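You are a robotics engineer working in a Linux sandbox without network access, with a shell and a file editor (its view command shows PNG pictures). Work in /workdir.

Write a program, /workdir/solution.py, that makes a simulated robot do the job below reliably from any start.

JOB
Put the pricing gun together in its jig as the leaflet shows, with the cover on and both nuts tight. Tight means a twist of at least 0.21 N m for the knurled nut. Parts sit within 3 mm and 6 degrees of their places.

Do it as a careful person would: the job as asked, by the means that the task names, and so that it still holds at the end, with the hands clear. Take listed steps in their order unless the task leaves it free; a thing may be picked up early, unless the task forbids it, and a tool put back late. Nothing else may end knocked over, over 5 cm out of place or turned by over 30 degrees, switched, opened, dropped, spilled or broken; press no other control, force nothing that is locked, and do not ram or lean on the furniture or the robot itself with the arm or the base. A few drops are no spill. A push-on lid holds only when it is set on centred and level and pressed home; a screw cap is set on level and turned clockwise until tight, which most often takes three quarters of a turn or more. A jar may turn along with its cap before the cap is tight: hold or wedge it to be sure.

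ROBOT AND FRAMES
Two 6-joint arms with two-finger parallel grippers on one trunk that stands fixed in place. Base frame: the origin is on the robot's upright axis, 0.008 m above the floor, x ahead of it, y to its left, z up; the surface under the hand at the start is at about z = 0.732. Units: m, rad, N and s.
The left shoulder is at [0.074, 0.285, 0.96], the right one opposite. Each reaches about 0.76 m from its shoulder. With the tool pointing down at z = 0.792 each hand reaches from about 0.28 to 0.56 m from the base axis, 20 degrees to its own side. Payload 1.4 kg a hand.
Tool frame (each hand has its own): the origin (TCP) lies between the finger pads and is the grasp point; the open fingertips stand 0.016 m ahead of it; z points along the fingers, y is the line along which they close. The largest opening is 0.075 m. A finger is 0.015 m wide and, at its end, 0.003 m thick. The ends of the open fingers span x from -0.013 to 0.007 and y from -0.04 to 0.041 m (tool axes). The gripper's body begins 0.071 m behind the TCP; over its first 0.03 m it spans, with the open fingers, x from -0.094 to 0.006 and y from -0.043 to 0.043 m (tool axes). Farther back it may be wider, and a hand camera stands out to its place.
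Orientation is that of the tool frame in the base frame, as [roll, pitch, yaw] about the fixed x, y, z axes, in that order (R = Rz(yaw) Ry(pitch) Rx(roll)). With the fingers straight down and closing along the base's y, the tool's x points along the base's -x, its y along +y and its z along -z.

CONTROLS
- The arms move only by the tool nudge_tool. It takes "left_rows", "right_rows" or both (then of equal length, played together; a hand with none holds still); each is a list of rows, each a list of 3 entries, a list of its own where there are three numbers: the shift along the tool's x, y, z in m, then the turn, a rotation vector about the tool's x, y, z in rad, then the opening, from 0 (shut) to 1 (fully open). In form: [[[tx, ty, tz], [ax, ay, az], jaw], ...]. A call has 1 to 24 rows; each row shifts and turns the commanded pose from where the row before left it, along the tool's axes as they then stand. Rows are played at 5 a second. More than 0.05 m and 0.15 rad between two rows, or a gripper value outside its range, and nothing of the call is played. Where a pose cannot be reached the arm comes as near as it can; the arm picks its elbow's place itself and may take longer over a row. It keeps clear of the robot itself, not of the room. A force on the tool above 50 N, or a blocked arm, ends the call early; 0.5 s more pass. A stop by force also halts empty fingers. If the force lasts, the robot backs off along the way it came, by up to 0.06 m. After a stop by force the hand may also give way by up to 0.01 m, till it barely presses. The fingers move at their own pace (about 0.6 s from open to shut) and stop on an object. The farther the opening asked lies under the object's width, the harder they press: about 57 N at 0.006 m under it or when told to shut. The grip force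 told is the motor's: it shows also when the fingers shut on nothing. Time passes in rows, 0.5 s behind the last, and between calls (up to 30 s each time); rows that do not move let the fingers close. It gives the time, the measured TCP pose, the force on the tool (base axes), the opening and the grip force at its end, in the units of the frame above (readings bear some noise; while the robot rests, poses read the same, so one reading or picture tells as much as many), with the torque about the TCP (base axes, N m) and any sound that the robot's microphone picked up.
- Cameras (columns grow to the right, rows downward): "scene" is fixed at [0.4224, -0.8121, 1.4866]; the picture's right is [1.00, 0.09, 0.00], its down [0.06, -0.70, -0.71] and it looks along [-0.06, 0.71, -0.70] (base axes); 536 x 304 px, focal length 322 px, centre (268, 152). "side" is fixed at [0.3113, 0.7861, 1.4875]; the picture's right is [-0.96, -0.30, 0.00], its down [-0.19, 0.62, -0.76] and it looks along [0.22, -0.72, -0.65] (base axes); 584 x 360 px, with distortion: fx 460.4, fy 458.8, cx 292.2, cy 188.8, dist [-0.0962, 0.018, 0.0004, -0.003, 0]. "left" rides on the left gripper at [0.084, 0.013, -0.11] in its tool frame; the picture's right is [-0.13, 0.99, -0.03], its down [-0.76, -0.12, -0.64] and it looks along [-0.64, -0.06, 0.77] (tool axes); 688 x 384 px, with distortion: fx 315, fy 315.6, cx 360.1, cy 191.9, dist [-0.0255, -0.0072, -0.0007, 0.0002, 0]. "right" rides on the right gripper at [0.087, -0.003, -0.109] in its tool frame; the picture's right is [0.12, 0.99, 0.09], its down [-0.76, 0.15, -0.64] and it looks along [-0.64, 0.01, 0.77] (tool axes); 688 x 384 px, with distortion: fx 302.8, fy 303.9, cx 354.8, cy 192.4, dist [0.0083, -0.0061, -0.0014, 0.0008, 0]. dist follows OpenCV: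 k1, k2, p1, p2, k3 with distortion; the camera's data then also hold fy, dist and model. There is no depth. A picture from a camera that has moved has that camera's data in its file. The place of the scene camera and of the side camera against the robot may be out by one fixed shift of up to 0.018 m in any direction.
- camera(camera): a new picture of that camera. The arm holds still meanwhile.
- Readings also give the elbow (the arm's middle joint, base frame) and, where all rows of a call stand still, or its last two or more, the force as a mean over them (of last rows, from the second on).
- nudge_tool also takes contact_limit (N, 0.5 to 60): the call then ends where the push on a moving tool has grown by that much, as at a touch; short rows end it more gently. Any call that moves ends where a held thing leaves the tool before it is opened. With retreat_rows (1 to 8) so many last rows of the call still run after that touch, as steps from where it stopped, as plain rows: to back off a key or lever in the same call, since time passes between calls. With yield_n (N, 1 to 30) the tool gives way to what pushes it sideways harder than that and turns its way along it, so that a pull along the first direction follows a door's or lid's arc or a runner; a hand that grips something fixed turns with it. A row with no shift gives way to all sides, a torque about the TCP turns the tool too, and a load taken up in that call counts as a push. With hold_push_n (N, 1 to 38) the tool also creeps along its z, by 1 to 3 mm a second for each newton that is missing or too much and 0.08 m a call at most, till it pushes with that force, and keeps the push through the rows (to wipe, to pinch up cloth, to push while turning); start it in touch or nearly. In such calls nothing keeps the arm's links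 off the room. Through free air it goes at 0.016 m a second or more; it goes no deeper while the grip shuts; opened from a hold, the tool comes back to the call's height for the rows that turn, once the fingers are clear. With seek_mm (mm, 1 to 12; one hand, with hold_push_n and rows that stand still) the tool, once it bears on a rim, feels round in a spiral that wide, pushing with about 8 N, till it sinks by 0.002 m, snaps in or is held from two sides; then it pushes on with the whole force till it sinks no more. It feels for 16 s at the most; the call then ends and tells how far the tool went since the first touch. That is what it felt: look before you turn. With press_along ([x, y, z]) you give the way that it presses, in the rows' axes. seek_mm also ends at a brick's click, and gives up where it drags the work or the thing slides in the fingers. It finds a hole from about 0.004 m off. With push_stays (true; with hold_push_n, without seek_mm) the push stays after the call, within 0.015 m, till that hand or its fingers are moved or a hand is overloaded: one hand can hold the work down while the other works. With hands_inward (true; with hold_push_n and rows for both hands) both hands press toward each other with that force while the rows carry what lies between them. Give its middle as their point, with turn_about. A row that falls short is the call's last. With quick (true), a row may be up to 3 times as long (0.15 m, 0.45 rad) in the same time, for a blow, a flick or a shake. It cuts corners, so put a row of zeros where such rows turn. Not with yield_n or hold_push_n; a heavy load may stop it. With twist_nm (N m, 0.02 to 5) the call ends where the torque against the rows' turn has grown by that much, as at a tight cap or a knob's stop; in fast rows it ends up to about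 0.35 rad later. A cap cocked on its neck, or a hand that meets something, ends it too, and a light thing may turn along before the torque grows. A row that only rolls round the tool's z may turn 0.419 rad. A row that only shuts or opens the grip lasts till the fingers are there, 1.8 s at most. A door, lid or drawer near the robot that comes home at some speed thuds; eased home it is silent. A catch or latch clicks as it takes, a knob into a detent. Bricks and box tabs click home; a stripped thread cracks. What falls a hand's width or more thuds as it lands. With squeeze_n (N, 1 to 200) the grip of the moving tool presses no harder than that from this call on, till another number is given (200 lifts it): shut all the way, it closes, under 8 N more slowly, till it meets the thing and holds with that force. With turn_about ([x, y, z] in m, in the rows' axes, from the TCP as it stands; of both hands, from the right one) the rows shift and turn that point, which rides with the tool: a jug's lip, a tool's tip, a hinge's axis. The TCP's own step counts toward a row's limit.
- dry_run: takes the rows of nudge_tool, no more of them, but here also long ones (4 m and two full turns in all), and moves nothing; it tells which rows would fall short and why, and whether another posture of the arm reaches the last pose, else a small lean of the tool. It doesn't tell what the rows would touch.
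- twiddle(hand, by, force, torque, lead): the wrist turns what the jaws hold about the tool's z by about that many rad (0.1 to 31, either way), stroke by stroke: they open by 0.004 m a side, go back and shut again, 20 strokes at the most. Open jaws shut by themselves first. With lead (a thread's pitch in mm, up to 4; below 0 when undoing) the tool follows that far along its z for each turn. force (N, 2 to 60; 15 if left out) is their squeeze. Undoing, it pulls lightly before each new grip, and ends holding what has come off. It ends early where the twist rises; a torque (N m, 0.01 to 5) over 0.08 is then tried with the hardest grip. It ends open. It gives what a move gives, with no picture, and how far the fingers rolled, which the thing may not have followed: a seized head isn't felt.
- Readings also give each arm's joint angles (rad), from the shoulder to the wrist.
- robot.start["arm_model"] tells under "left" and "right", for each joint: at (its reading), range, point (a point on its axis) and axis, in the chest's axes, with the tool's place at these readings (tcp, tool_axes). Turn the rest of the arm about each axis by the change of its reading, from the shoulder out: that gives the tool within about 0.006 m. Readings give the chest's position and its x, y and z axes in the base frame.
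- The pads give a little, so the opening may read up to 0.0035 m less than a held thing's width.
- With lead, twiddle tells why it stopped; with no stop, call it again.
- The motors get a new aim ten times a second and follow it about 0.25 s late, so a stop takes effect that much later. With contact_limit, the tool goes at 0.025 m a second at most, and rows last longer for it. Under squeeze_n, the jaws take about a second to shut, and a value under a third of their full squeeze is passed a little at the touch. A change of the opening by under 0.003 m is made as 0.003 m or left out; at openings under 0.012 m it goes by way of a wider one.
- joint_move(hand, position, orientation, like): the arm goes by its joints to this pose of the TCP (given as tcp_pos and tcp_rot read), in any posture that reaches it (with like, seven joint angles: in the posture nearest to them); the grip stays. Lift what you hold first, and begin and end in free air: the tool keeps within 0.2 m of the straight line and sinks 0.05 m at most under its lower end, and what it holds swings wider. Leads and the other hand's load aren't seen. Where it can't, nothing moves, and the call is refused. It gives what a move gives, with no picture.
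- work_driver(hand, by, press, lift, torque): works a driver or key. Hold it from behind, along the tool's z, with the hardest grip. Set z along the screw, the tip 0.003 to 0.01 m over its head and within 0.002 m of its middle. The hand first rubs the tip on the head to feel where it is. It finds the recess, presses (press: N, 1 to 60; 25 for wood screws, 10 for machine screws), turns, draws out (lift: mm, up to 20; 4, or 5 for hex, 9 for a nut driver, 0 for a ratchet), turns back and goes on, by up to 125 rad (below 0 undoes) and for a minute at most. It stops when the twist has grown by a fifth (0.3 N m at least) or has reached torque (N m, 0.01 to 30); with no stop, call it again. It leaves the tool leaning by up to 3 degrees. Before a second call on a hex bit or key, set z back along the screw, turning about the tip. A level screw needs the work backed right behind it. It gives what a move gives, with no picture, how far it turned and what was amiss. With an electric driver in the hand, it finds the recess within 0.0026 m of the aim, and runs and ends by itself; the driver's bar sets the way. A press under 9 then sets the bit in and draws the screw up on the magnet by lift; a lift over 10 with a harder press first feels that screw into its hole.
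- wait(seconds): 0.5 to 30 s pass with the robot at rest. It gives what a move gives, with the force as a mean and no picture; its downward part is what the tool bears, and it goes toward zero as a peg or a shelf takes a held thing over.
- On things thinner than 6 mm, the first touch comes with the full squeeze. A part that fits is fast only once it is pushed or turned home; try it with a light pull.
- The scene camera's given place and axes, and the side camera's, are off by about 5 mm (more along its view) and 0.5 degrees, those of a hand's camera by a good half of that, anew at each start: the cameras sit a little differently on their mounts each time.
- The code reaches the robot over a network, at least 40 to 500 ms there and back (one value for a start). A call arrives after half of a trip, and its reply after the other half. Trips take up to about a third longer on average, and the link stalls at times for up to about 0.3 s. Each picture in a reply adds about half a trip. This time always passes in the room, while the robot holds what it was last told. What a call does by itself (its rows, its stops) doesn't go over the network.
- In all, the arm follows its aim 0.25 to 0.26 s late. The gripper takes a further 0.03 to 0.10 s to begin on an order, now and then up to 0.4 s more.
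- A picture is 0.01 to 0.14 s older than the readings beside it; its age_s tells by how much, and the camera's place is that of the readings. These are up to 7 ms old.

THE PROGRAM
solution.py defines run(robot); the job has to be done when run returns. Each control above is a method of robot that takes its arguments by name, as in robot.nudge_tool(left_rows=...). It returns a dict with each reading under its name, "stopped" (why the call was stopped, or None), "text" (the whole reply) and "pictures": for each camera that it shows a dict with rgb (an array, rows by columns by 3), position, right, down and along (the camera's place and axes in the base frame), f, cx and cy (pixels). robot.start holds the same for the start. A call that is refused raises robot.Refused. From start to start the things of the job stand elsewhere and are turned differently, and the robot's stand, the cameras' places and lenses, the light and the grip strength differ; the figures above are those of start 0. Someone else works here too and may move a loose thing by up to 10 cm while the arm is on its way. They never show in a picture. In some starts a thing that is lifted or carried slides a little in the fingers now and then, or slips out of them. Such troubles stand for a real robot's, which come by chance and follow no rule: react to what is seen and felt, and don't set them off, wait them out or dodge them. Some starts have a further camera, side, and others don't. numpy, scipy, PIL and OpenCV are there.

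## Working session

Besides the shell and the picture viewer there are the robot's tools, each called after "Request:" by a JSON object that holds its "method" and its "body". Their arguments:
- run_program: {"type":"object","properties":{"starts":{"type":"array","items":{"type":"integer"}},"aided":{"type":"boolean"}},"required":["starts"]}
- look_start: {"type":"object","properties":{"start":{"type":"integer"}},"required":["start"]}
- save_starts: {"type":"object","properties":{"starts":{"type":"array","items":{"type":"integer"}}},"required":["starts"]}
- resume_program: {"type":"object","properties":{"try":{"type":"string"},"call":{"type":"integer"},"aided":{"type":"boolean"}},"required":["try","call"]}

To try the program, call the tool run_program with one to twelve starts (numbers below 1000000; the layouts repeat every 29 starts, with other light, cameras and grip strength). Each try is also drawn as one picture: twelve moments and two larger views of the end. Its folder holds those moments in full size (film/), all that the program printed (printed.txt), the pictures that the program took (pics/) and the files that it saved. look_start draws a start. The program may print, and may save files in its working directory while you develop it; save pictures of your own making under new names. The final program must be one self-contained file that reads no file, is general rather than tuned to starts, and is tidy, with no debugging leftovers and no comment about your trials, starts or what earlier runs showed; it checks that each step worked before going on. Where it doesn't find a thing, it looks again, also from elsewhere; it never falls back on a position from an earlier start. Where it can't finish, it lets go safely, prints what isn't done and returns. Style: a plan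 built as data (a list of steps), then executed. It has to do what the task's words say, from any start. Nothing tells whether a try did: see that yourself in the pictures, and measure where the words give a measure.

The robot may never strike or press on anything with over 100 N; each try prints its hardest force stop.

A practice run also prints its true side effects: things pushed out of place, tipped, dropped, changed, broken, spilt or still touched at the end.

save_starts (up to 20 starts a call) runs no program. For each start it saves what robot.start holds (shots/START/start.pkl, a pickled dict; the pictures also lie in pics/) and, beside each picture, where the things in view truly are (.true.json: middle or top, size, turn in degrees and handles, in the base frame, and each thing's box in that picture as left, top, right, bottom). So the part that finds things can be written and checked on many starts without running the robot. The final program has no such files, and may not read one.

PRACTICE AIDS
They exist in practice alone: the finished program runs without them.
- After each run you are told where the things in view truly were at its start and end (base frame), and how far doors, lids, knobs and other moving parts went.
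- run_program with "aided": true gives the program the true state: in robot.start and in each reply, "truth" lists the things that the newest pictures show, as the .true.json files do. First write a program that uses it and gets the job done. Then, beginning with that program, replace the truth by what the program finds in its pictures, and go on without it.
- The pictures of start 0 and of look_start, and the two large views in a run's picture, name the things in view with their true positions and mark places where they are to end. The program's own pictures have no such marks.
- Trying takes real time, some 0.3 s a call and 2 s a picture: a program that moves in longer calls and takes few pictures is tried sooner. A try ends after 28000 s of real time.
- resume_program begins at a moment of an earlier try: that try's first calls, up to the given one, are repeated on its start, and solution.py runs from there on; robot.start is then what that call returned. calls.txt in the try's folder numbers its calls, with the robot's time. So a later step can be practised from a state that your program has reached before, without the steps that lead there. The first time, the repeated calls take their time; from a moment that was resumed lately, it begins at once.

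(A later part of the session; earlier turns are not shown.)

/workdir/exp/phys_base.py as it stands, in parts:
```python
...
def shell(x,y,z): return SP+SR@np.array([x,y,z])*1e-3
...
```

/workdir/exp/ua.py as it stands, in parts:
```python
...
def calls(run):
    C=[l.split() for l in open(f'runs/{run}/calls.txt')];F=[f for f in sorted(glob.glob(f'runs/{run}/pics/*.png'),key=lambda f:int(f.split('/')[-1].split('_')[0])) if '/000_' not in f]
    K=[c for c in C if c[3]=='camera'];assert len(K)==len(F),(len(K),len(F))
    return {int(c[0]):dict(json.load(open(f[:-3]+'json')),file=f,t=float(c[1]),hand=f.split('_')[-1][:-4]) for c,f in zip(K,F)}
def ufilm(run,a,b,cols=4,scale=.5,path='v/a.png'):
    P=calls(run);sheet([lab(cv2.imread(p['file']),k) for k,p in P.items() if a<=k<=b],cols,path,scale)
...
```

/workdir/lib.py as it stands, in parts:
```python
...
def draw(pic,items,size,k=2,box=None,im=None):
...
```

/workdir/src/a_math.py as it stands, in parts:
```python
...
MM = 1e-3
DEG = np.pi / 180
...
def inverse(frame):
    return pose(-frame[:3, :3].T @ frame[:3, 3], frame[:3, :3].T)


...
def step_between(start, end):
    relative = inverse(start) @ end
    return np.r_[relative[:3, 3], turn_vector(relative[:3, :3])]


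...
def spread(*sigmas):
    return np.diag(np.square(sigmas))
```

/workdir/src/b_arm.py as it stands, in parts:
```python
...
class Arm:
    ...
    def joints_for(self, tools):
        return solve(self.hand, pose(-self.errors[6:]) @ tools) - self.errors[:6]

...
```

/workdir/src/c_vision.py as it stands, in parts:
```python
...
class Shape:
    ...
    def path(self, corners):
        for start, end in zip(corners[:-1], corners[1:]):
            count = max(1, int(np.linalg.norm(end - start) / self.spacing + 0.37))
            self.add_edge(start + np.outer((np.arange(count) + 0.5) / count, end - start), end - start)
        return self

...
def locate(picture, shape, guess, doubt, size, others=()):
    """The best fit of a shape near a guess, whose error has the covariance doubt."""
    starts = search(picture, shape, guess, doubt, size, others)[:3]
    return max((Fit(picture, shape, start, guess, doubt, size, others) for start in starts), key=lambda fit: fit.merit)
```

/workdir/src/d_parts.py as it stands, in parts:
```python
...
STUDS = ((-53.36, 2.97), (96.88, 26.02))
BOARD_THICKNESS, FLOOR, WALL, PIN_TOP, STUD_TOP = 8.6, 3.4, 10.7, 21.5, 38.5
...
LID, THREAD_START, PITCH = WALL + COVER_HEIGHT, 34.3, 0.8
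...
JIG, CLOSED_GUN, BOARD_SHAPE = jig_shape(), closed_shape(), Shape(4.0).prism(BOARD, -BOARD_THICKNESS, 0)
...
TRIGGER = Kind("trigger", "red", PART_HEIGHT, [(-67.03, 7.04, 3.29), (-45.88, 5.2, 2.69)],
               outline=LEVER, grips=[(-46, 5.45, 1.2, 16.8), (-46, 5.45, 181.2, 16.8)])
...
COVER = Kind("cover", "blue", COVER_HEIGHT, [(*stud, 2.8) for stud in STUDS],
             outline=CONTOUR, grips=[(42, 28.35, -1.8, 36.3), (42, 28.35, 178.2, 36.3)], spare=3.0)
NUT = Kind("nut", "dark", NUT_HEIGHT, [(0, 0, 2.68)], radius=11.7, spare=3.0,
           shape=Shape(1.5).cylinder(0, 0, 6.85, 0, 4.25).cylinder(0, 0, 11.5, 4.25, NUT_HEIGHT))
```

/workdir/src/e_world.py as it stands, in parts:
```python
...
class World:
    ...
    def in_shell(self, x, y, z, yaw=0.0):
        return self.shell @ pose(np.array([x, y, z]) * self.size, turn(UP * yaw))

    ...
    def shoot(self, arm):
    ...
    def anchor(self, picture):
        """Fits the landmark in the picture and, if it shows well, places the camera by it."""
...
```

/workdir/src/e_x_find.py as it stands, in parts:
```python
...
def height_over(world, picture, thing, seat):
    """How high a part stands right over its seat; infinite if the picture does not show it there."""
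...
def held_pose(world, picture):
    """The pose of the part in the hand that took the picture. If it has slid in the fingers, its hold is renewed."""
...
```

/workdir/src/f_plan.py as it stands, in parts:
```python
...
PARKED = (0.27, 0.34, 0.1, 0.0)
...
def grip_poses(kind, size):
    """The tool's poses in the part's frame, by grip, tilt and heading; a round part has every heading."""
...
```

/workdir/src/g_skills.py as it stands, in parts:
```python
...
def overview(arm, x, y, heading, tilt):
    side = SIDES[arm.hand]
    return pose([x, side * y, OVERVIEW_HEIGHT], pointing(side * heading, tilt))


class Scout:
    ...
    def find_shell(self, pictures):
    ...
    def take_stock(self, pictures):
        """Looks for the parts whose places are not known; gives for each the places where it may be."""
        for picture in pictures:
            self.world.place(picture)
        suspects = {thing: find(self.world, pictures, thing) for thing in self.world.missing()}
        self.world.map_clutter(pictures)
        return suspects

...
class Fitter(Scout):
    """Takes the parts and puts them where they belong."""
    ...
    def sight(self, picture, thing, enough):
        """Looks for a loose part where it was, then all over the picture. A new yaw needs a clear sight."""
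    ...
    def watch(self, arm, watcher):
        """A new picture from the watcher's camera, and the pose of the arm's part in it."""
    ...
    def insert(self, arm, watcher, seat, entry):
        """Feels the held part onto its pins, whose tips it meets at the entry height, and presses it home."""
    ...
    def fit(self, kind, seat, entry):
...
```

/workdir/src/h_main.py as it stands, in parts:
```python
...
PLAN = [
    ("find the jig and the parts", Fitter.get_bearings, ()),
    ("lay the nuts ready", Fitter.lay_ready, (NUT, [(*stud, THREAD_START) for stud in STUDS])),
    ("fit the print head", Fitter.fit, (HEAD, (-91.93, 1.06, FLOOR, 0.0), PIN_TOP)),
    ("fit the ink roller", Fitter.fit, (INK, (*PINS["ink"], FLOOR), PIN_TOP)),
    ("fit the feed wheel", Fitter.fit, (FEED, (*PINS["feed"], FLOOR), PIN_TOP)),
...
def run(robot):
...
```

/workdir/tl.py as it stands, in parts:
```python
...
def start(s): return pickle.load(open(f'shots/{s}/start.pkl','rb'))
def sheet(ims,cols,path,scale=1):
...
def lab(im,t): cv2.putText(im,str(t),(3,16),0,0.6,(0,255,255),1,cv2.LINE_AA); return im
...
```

```bash
cd /workdir && export OMP_NUM_THREADS=1 && cat > exp/ur.py <<'E'
"""rebuilds a world from the pictures of an unaided run (needs shots/START/start.pkl)"""
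import sys;sys.path.insert(0,'/workdir')
import lib
from lib import *
from exp.ua import calls
class U:
    def __init__(s,run):
        s.P=calls(run);s.start=start(int(run.split('start')[1]));s.k=0;lib.note=lambda *a:None
        s.f=Fitter(s);s.W=s.f.world
    def camera(s,camera): p=s.P[s.k];return dict(pictures={camera:dict(p,rgb=cv2.imread(p['file'])[...,::-1].copy())})
    def look(s,k,opening=.002,anchor=True):
        s.k=k;arm=s.f.rig.arms[s.P[k]['hand']=='right'];arm.opening=opening;return s.W.look(arm) if anchor else s.W.shoot(arm)
    def ks(s,a,b): return [k for k in s.P if a<=k<=b and not(k+1 in s.P and s.P[k+1]['hand']==s.P[k]['hand'])]
    def bearings(s):
        ks=s.ks(0,60);P=[s.look(k,anchor=False) for k in ks[:8]];s.f.find_shell(P)
        for p in P: s.W.anchor(p)
        for k in ks[8:14]: s.look(k)
        s.f.take_stock(P)
    def seat(s,upto):
        for _,sk,a in PLAN:
            if sk is Fitter.fit:
                next(t for t in s.W.things if t.kind is a[0]).seat=a[1]
                if a[0] is upto: break
    def loud(s):
        def n(*a):
            with np.printoptions(precision=2): print(s.k,*[round(float(x),2) if isinstance(x,(float,np.floating)) else x for x in a])
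        lib.note=n
E
cat > exp/r65.py <<'E'
from ur import *
u=U('033_start1065');u.bearings();W,f=u.W,u.f;u.seat(TRIGGER)
for k in (172,190): u.look(k,.025)
u.seat(COVER);u.look(210);u.loud();print(W.size*1e3,W.shell[:3,3],[a.errors/np.r_[[DEG]*6,[MM]*3] for a in f.rig.arms])
arm=f.rig.arms[0];seat=(*STUDS[0],THREAD_START);nut=min([t for t in W.things if t.kind is NUT],key=lambda t:t.frame[0,3])
f.rig.arms[1].joints=f.rig.arms[1].joints_for(overview(f.rig.arms[1],*PARKED))
for n in (213,215): p=u.look(n,.040);f.sight(p,nut,.27)
to=p.to_arm;p=u.look(222,.0228)
arm.held=nut;arm.hold=inverse(arm.tool)@to@nut.frame;print('kin hold',arm.hold[:3,3]*1e3,p.anchored);arm.hold[1,3]=0
tool=p.frame@inverse(arm.mount);st=tool@arm.hold;st[2,3]=nut.frame[2,3];arm.hold=inverse(tool)@st;print('standing',arm.hold[:3,3]*1e3)
arm.hold=inverse(tool)@held_pose(W,p);print('hold',arm.hold[:3,3]*1e3, 'nominal',inverse(grip_poses(NUT,W.size)[0,0,0])[:3,3]*1e3)
ims=[]
for n in (222,224,226,228,230,232):
    p=u.look(n,.0228);part=held_pose(W,p);print('   miss',(W.in_shell(*seat[:2],STUD_TOP)-part)[:3,3]*1e3,'to_arm',(p.to_arm@part-part)[:3,3]*1e3,p.fit.support,p.anchored,'tool',arm.tool[:3,3]*1e3)
    fr=locate(p,NUT.shape,inverse(p.frame)@part,spread(.005,.005,.005,.02,.02,.02),W.size);print('   free',(arm.mount@fr.seen)[:3,3]*1e3,fr.support)
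    if n>226: height_over(W,p,nut,seat)
    im=(255*(p.rgb[...,::-1]/255)**.7).astype(np.uint8)
    ims.append(lab(draw(p,[(NUT.shape,inverse(p.frame)@part),(CLOSED_GUN,inverse(p.frame)@W.shell)],W.size,4.5,(325,125,90,90),im),n))
sheet(ims,3,'v/a.png')
E
python exp/r65.py
```

```text
0.9969046327556204 [0.451 0.132 0.757] [array([ 1.401,  0.008, -0.05 ,  1.185, -0.545,  0.198,  0.496,  0.38 , -0.108]), array([ 0.792,  0.664, -1.063, -2.09 , -1.973, -3.989, -0.496, -0.38 ,  0.108])]
213  sight nut 0.78 [-0.81 -0.82 -2.13 -0.02  0.04 -0.  ] False
215  sight nut 0.49 [ 0.32  0.65  1.32  0.15 -0.13  0.  ] False
kin hold [-5.463  3.477 21.874] False
standing [-5.471  0.001 21.915]
222   hold 0.9 0.56 [-0.47  0.23  0.46 -0.04 -1.09 -0.01]
hold [-6.354  0.242 22.27 ] nominal [-3.086 -0.    18.157]
222   hold 0.9 0.56 [-0.19 -0.05  0.49 -0.03 -0.8   0.01]
   miss [125.586 363.456  39.814] to_arm [-0. -0.  0.] 0 False tool [ 323.374 -180.398  779.008]
   free [-7.647  0.208 23.512] 0.9500381
224   hold 0.88 0.56 [ 0.36  0.02 -0.25  0.09 -0.21  0.03]
   miss [ -1.587   0.31  -17.164] to_arm [-2.297  0.668  1.338] 0.85419095 True tool [448.22  183.646 837.679]
   free [-5.897  0.069 21.713] 0.87931037
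226   hold 0.88 0.57 [ 0.55 -0.04 -0.34  0.05 -0.52  0.02]
   miss [ 0.79   0.717 -1.735] to_arm [-1.55   1.185  1.088] 0.8685068 True tool [446.301 184.224 823.14 ]
   free [-5.502  0.046 21.17 ] 0.8448276
228   hold 0.83 0.56 [ 0.41 -0.01 -0.26  0.07 -0.54  0.02]
   miss [-0.607  0.06  -3.015] to_arm [-1.846  1.239  1.084] 0.9150392 True tool [447.248 185.014 824.642]
   free [-5.975  0.104 21.601] 0.8448276
228   over nut 0.81 46.0 [0.25 0.27 7.87 0.03 0.11 0.  ] True
230   hold 0.9 0.58 [ 0.52  0.09 -0.27  0.   -0.66  0.  ]
   miss [-0.377 -0.495  4.925] to_arm [-1.003  0.532  0.462] 0.907173 True tool [447.942 184.946 815.771]
   free [-5.697  0.304 21.251] 0.877193
230   over nut 0.87 52.0 [-0.13 -0.    0.36  0.15  0.01 -0.  ] True
232   hold 0.88 0.56 [ 0.45  0.06 -0.26  0.04 -0.4   0.01]
   miss [-0.444  0.07   4.996] to_arm [-1.184 -0.846  0.255] 0.89603484 True tool [448.333 183.212 815.022]
   free [-5.904  0.285 21.669] 0.8735762
232   over nut 0.84 48.9 [ 0.16  0.2  -0.17 -0.06  0.03  0.  ] True
```

View /workdir/v/a.png

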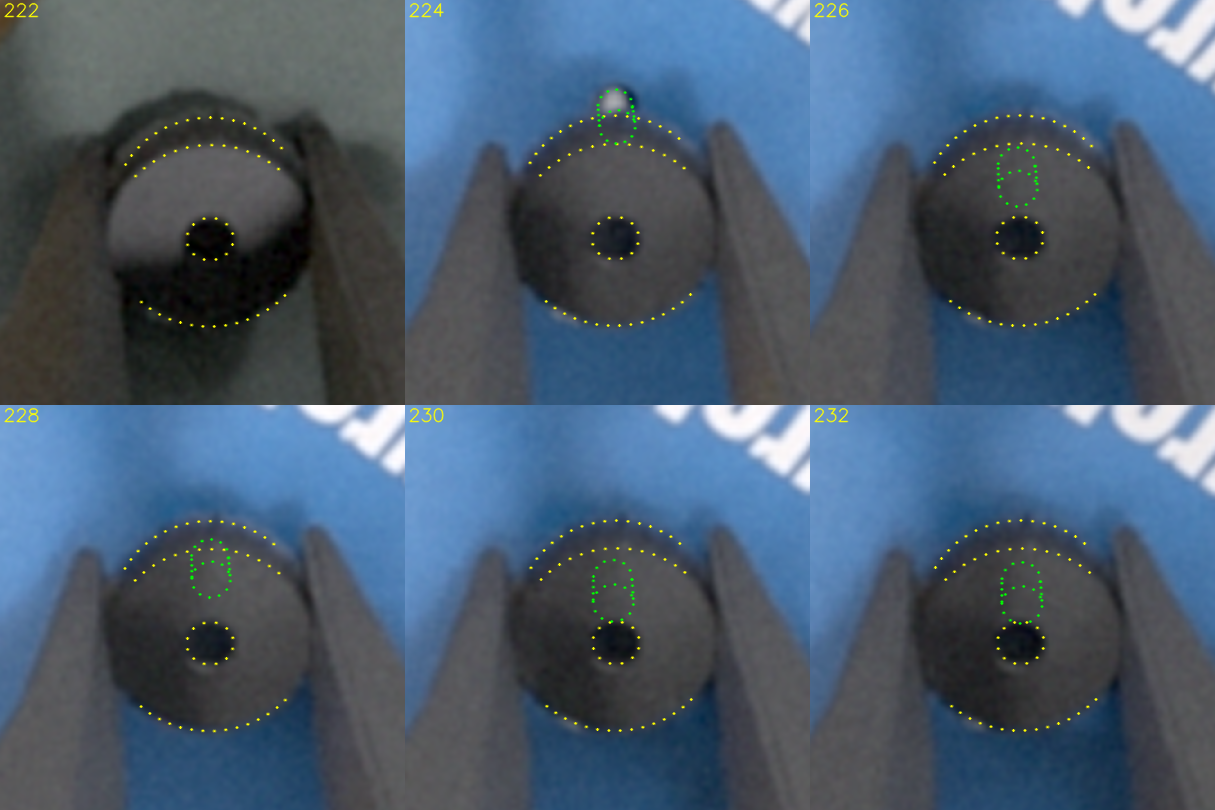

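```bash
cd /workdir && export OMP_NUM_THREADS=1 && python -c "
from exp.ua import *
ufilm('033_start1070',249,267,3,.68,'v/a.png')"; for d in runs/02[5678]_* runs/031_*; do awk -v d=$d '/STEP put the cover/{f=1} /STEP screw/{if(f)print d,s,n; f=0} f&&/plan cover/{s=s" "$4":"int($5+.5)":"int($6)":"substr($7,1,1)} f&&/TRY/{n++} f&&/TROUBLE/{s=s" !"$5$6$7}' $d/dbg.txt; done | cut -c6- | sort -k2 | cut -c1-170
```

```text
027_start1034  left:-10:6:F 1
031_start1055  left:-4:2:F 1
025_start69  left:-4:3:F 1
026_start1026  left:-4:3:F 2
028_start1047  left:0:0:T right:10:1:F 1
025_start90  left:0:1:T right:10:0:F 1
026_start1029  left:0:1:T right:10:0:F 1
025_start83  left:10:1:F !liesotherwisethan left:10:1:F 1
027_start1040  left:10:1:F 1
025_start86  left:10:8:F 1
027_start1043  left:10:8:F 3
025_start80  left:15:2:F 1
025_start88  left:15:2:F 1
027_start1037  left:15:2:F 1
027_start88  left:15:2:F 1
028_start1045  left:15:2:F 1
025_start89  left:15:3:F 1
028_start1046  left:15:3:F 2
025_start91  left:25:4:F 1
028_start1048  left:25:4:F 1
025_start73  left:35:8:F !slippedoutof left:35:9:F 1
026_start1030  left:35:8:F 1
026_start1024  left:5:0:F 1
027_start1036  left:5:0:F 1
026_start1031  left:5:1:F !isnotwhere right:10:0:F !slippedoutof right:10:0:F 1
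025_start92  left:5:1:F 1
028_start1049  left:5:1:F 1
026_start1032  left:5:2:F 1
026_start1028  right:10:1:F 1
027_start1038  right:15:1:F 1
028_start1042  right:20:2:F !slippedoutof right:20:2:F 1
025_start85  right:20:2:F 1
026_start1021  right:20:2:F 1
026_start1022  right:20:2:F 1
028_start1050  right:20:2:F 1
026_start1027  right:20:3:F 1
027_start1033  right:20:3:F 1
028_start1033  right:20:3:F 1
026_start1023  right:25:4:F 1
031_start1052  right:25:4:F 1
027_start1035  right:35:8:F 3
027_start1041  right:40:9:F 1
028_start1041  right:40:9:F 1
025_start87  right:5:0:F 1
026_start1025  right:5:0:F 1
027_start1039  right:5:0:F 1
028_start1044  right:5:0:F 1
```

View /workdir/v/a.png

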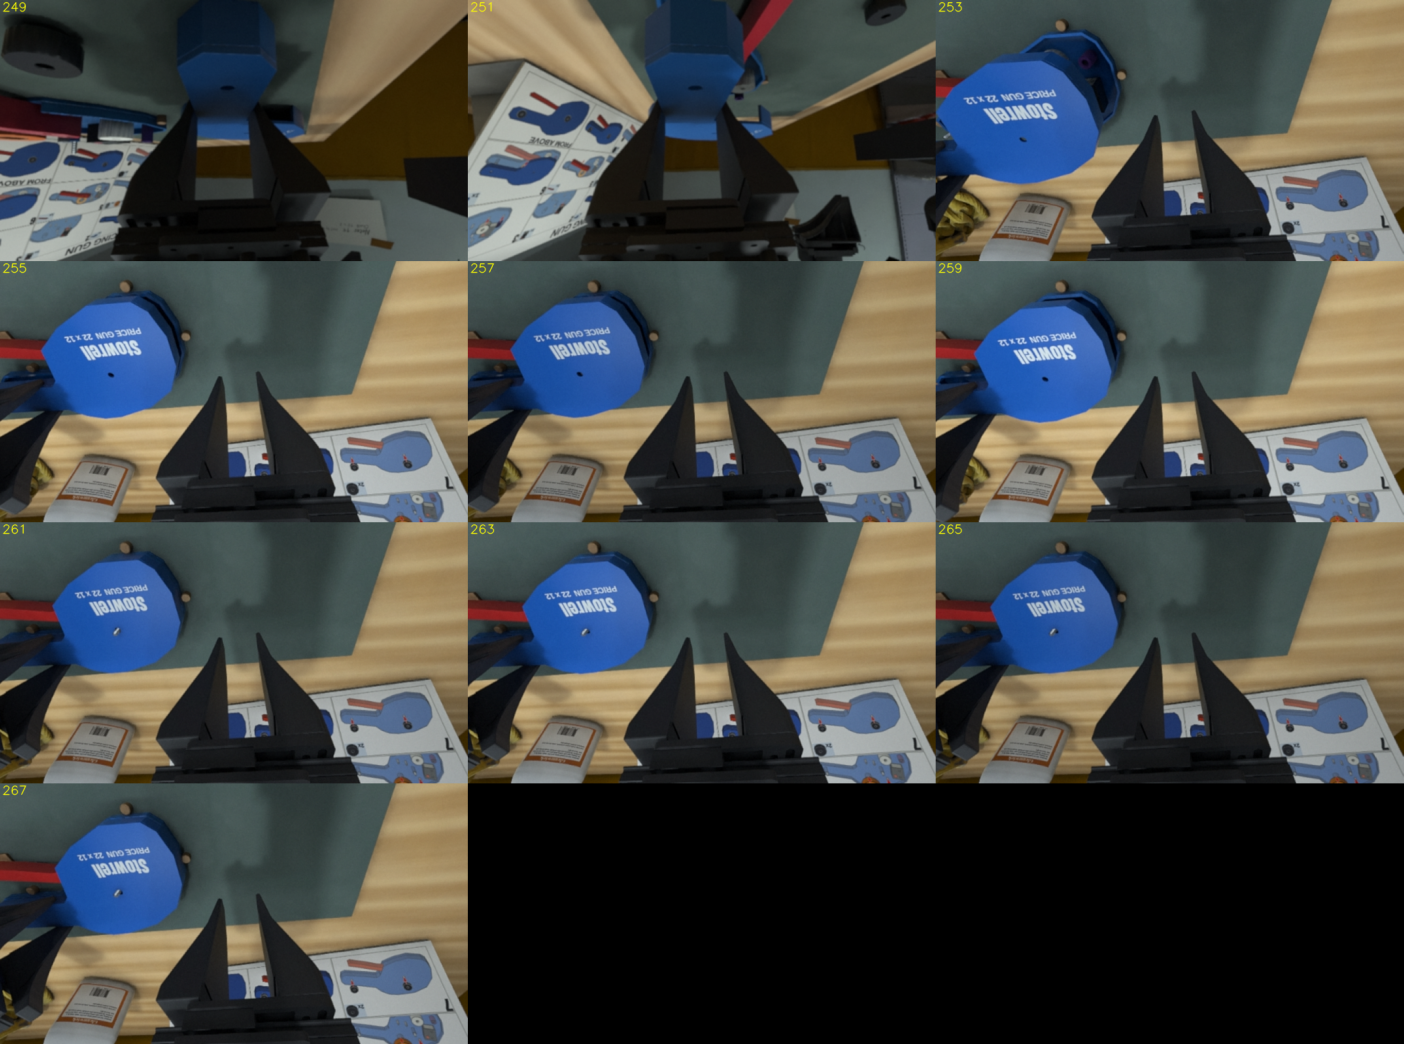

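```bash
cd /workdir && export OMP_NUM_THREADS=1 && cat > exp/r70.py <<'E'
from ur import *
u=U('033_start1070');u.bearings();W,f=u.W,u.f;u.seat(TRIGGER)
for k in (221,241): u.look(k,.025)
arm,wa=f.rig.arms[1],f.rig.arms[0];seat=(0,0,WALL,0);th=W.things[0]
wa.joints=wa.joints_for(overview(wa,*PARKED));u.loud();print(W.size*1e3)
for n in (244,246): p=u.look(n,.052);f.sight(p,th,.1)
to=p.to_arm;p=u.look(249,.035)
arm.held=th;arm.hold=inverse(arm.tool)@to@th.frame
arm.hold=arm.mount@inverse(p.frame)@held_pose(W,p)
u.k=251;f.watch(arm,arm);ims=[];wa.opening=.025
for n in (253,255,257,259,261,263,265,267):
    u.k=n
    # the holding arm's readings are not on file: put it where the cover is about to be
    z={253:60,255:18,257:14,259:18}.get(n,1)
    if n==253: continue
    arm.joints=arm.joints_for(W.in_shell(0,0,WALL+z)@inverse(arm.hold))
    try: p,part=f.watch(arm,wa)
    except Exception as e: print('fallback',repr(e));continue
    print('   miss',(W.in_shell(0,0,24)-part)[:3,3]*1e3,step_between(W.in_shell(*seat),part)/np.repeat([MM,DEG],3),p.fit.support,p.fit.count,p.anchored)
    if n>260:
        print(height_over(W,p,th,seat))
        ims.append(lab(draw(p,[(COVER.shape,inverse(p.frame)@part),(JIG,inverse(p.frame)@W.shell)],W.size,2.2,(10,20,310,260)),n))
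sheet(ims,2,'v/a.png')
E
python exp/r70.py
```

```text
0.9867950052969612
244  sight cover 0.97 [ 0.89 -0.81  0.12 -0.27  0.17 -0.04] True
246  sight cover 0.87 [-0.57 -0.71  0.02 -0.03 -0.07 -0.4 ] True
249   hold 0.8 0.58 [ 0.74 -0.55 -0.03  0.39  0.03  0.39]
251   hold 0.85 0.58 [-0.27  0.1   0.16 -0.   -0.19 -0.05]
255   watch 0.95 0.61 [ 1.38 -1.79 -3.21 -0.46 -0.55  0.23] True
   miss [ 1.826  1.297 -1.391] [ 1.37  -1.772 14.519 -0.453 -0.554  0.23 ] 0.6439489 110.75922 True
257   watch 0.94 0.62 [ 0.58 -2.57  1.19 -0.21 -0.59 -0.23] True
   miss [ 2.583  0.445 -1.858] [ 0.55  -2.563 14.983 -0.21  -0.593 -0.229] 0.56627804 78.71265 True
259   watch 0.95 0.6 [ 0.39 -0.93  2.28 -0.12 -0.09 -0.14] True
   miss [ 0.962  0.388 -6.946] [ 0.427 -0.945 20.073 -0.119 -0.089 -0.146] 0.7513428 127.72827 True
261   watch 0.73 0.6 [-0.71 -1.26  3.16  0.3  -0.17 -0.17] True
   miss [ 1.217 -0.793  9.001] [-0.742 -1.248  4.125  0.295 -0.166 -0.172] 0.597275 52.560204 True
261   over cover 0.75 170.07 [-0.61 -0.92  4.01  0.21 -0.26  0.05] True
0.0040065651401614
263   watch 0.8 0.6 [-1.8  -0.05  2.79  0.37  0.06 -0.37] True
   miss [-0.03  -1.808  9.351] [-1.807 -0.044  3.774  0.373  0.06  -0.372] 0.82307667 64.19998 True
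263   over cover 0.8 181.91 [-1.51  0.19  3.65  0.27 -0.15 -0.26] True
0.0036473021939137373
265   watch 0.78 0.6 [-2.09 -0.22  3.16 -0.16  0.05 -0.34] True
   miss [ 0.134 -2.1    8.972] [-2.093 -0.219  4.153 -0.155  0.053 -0.338] 0.73434746 58.01345 True
265   over cover 0.79 178.23 [-1.56  0.09  3.8   0.02 -0.16 -0.31] True
0.0037997295323001223
267   watch 0.77 0.6 [-2.31 -0.47  3.44 -0.23  0.06 -0.24] True
   miss [ 0.38  -2.323  8.692] [-2.305 -0.475  4.433 -0.233  0.056 -0.243] 0.7902436 46.624374 True
267   over cover 0.76 172.68 [-1.64 -0.11  4.    0.03 -0.19 -0.24] True
0.003995547602042793
```

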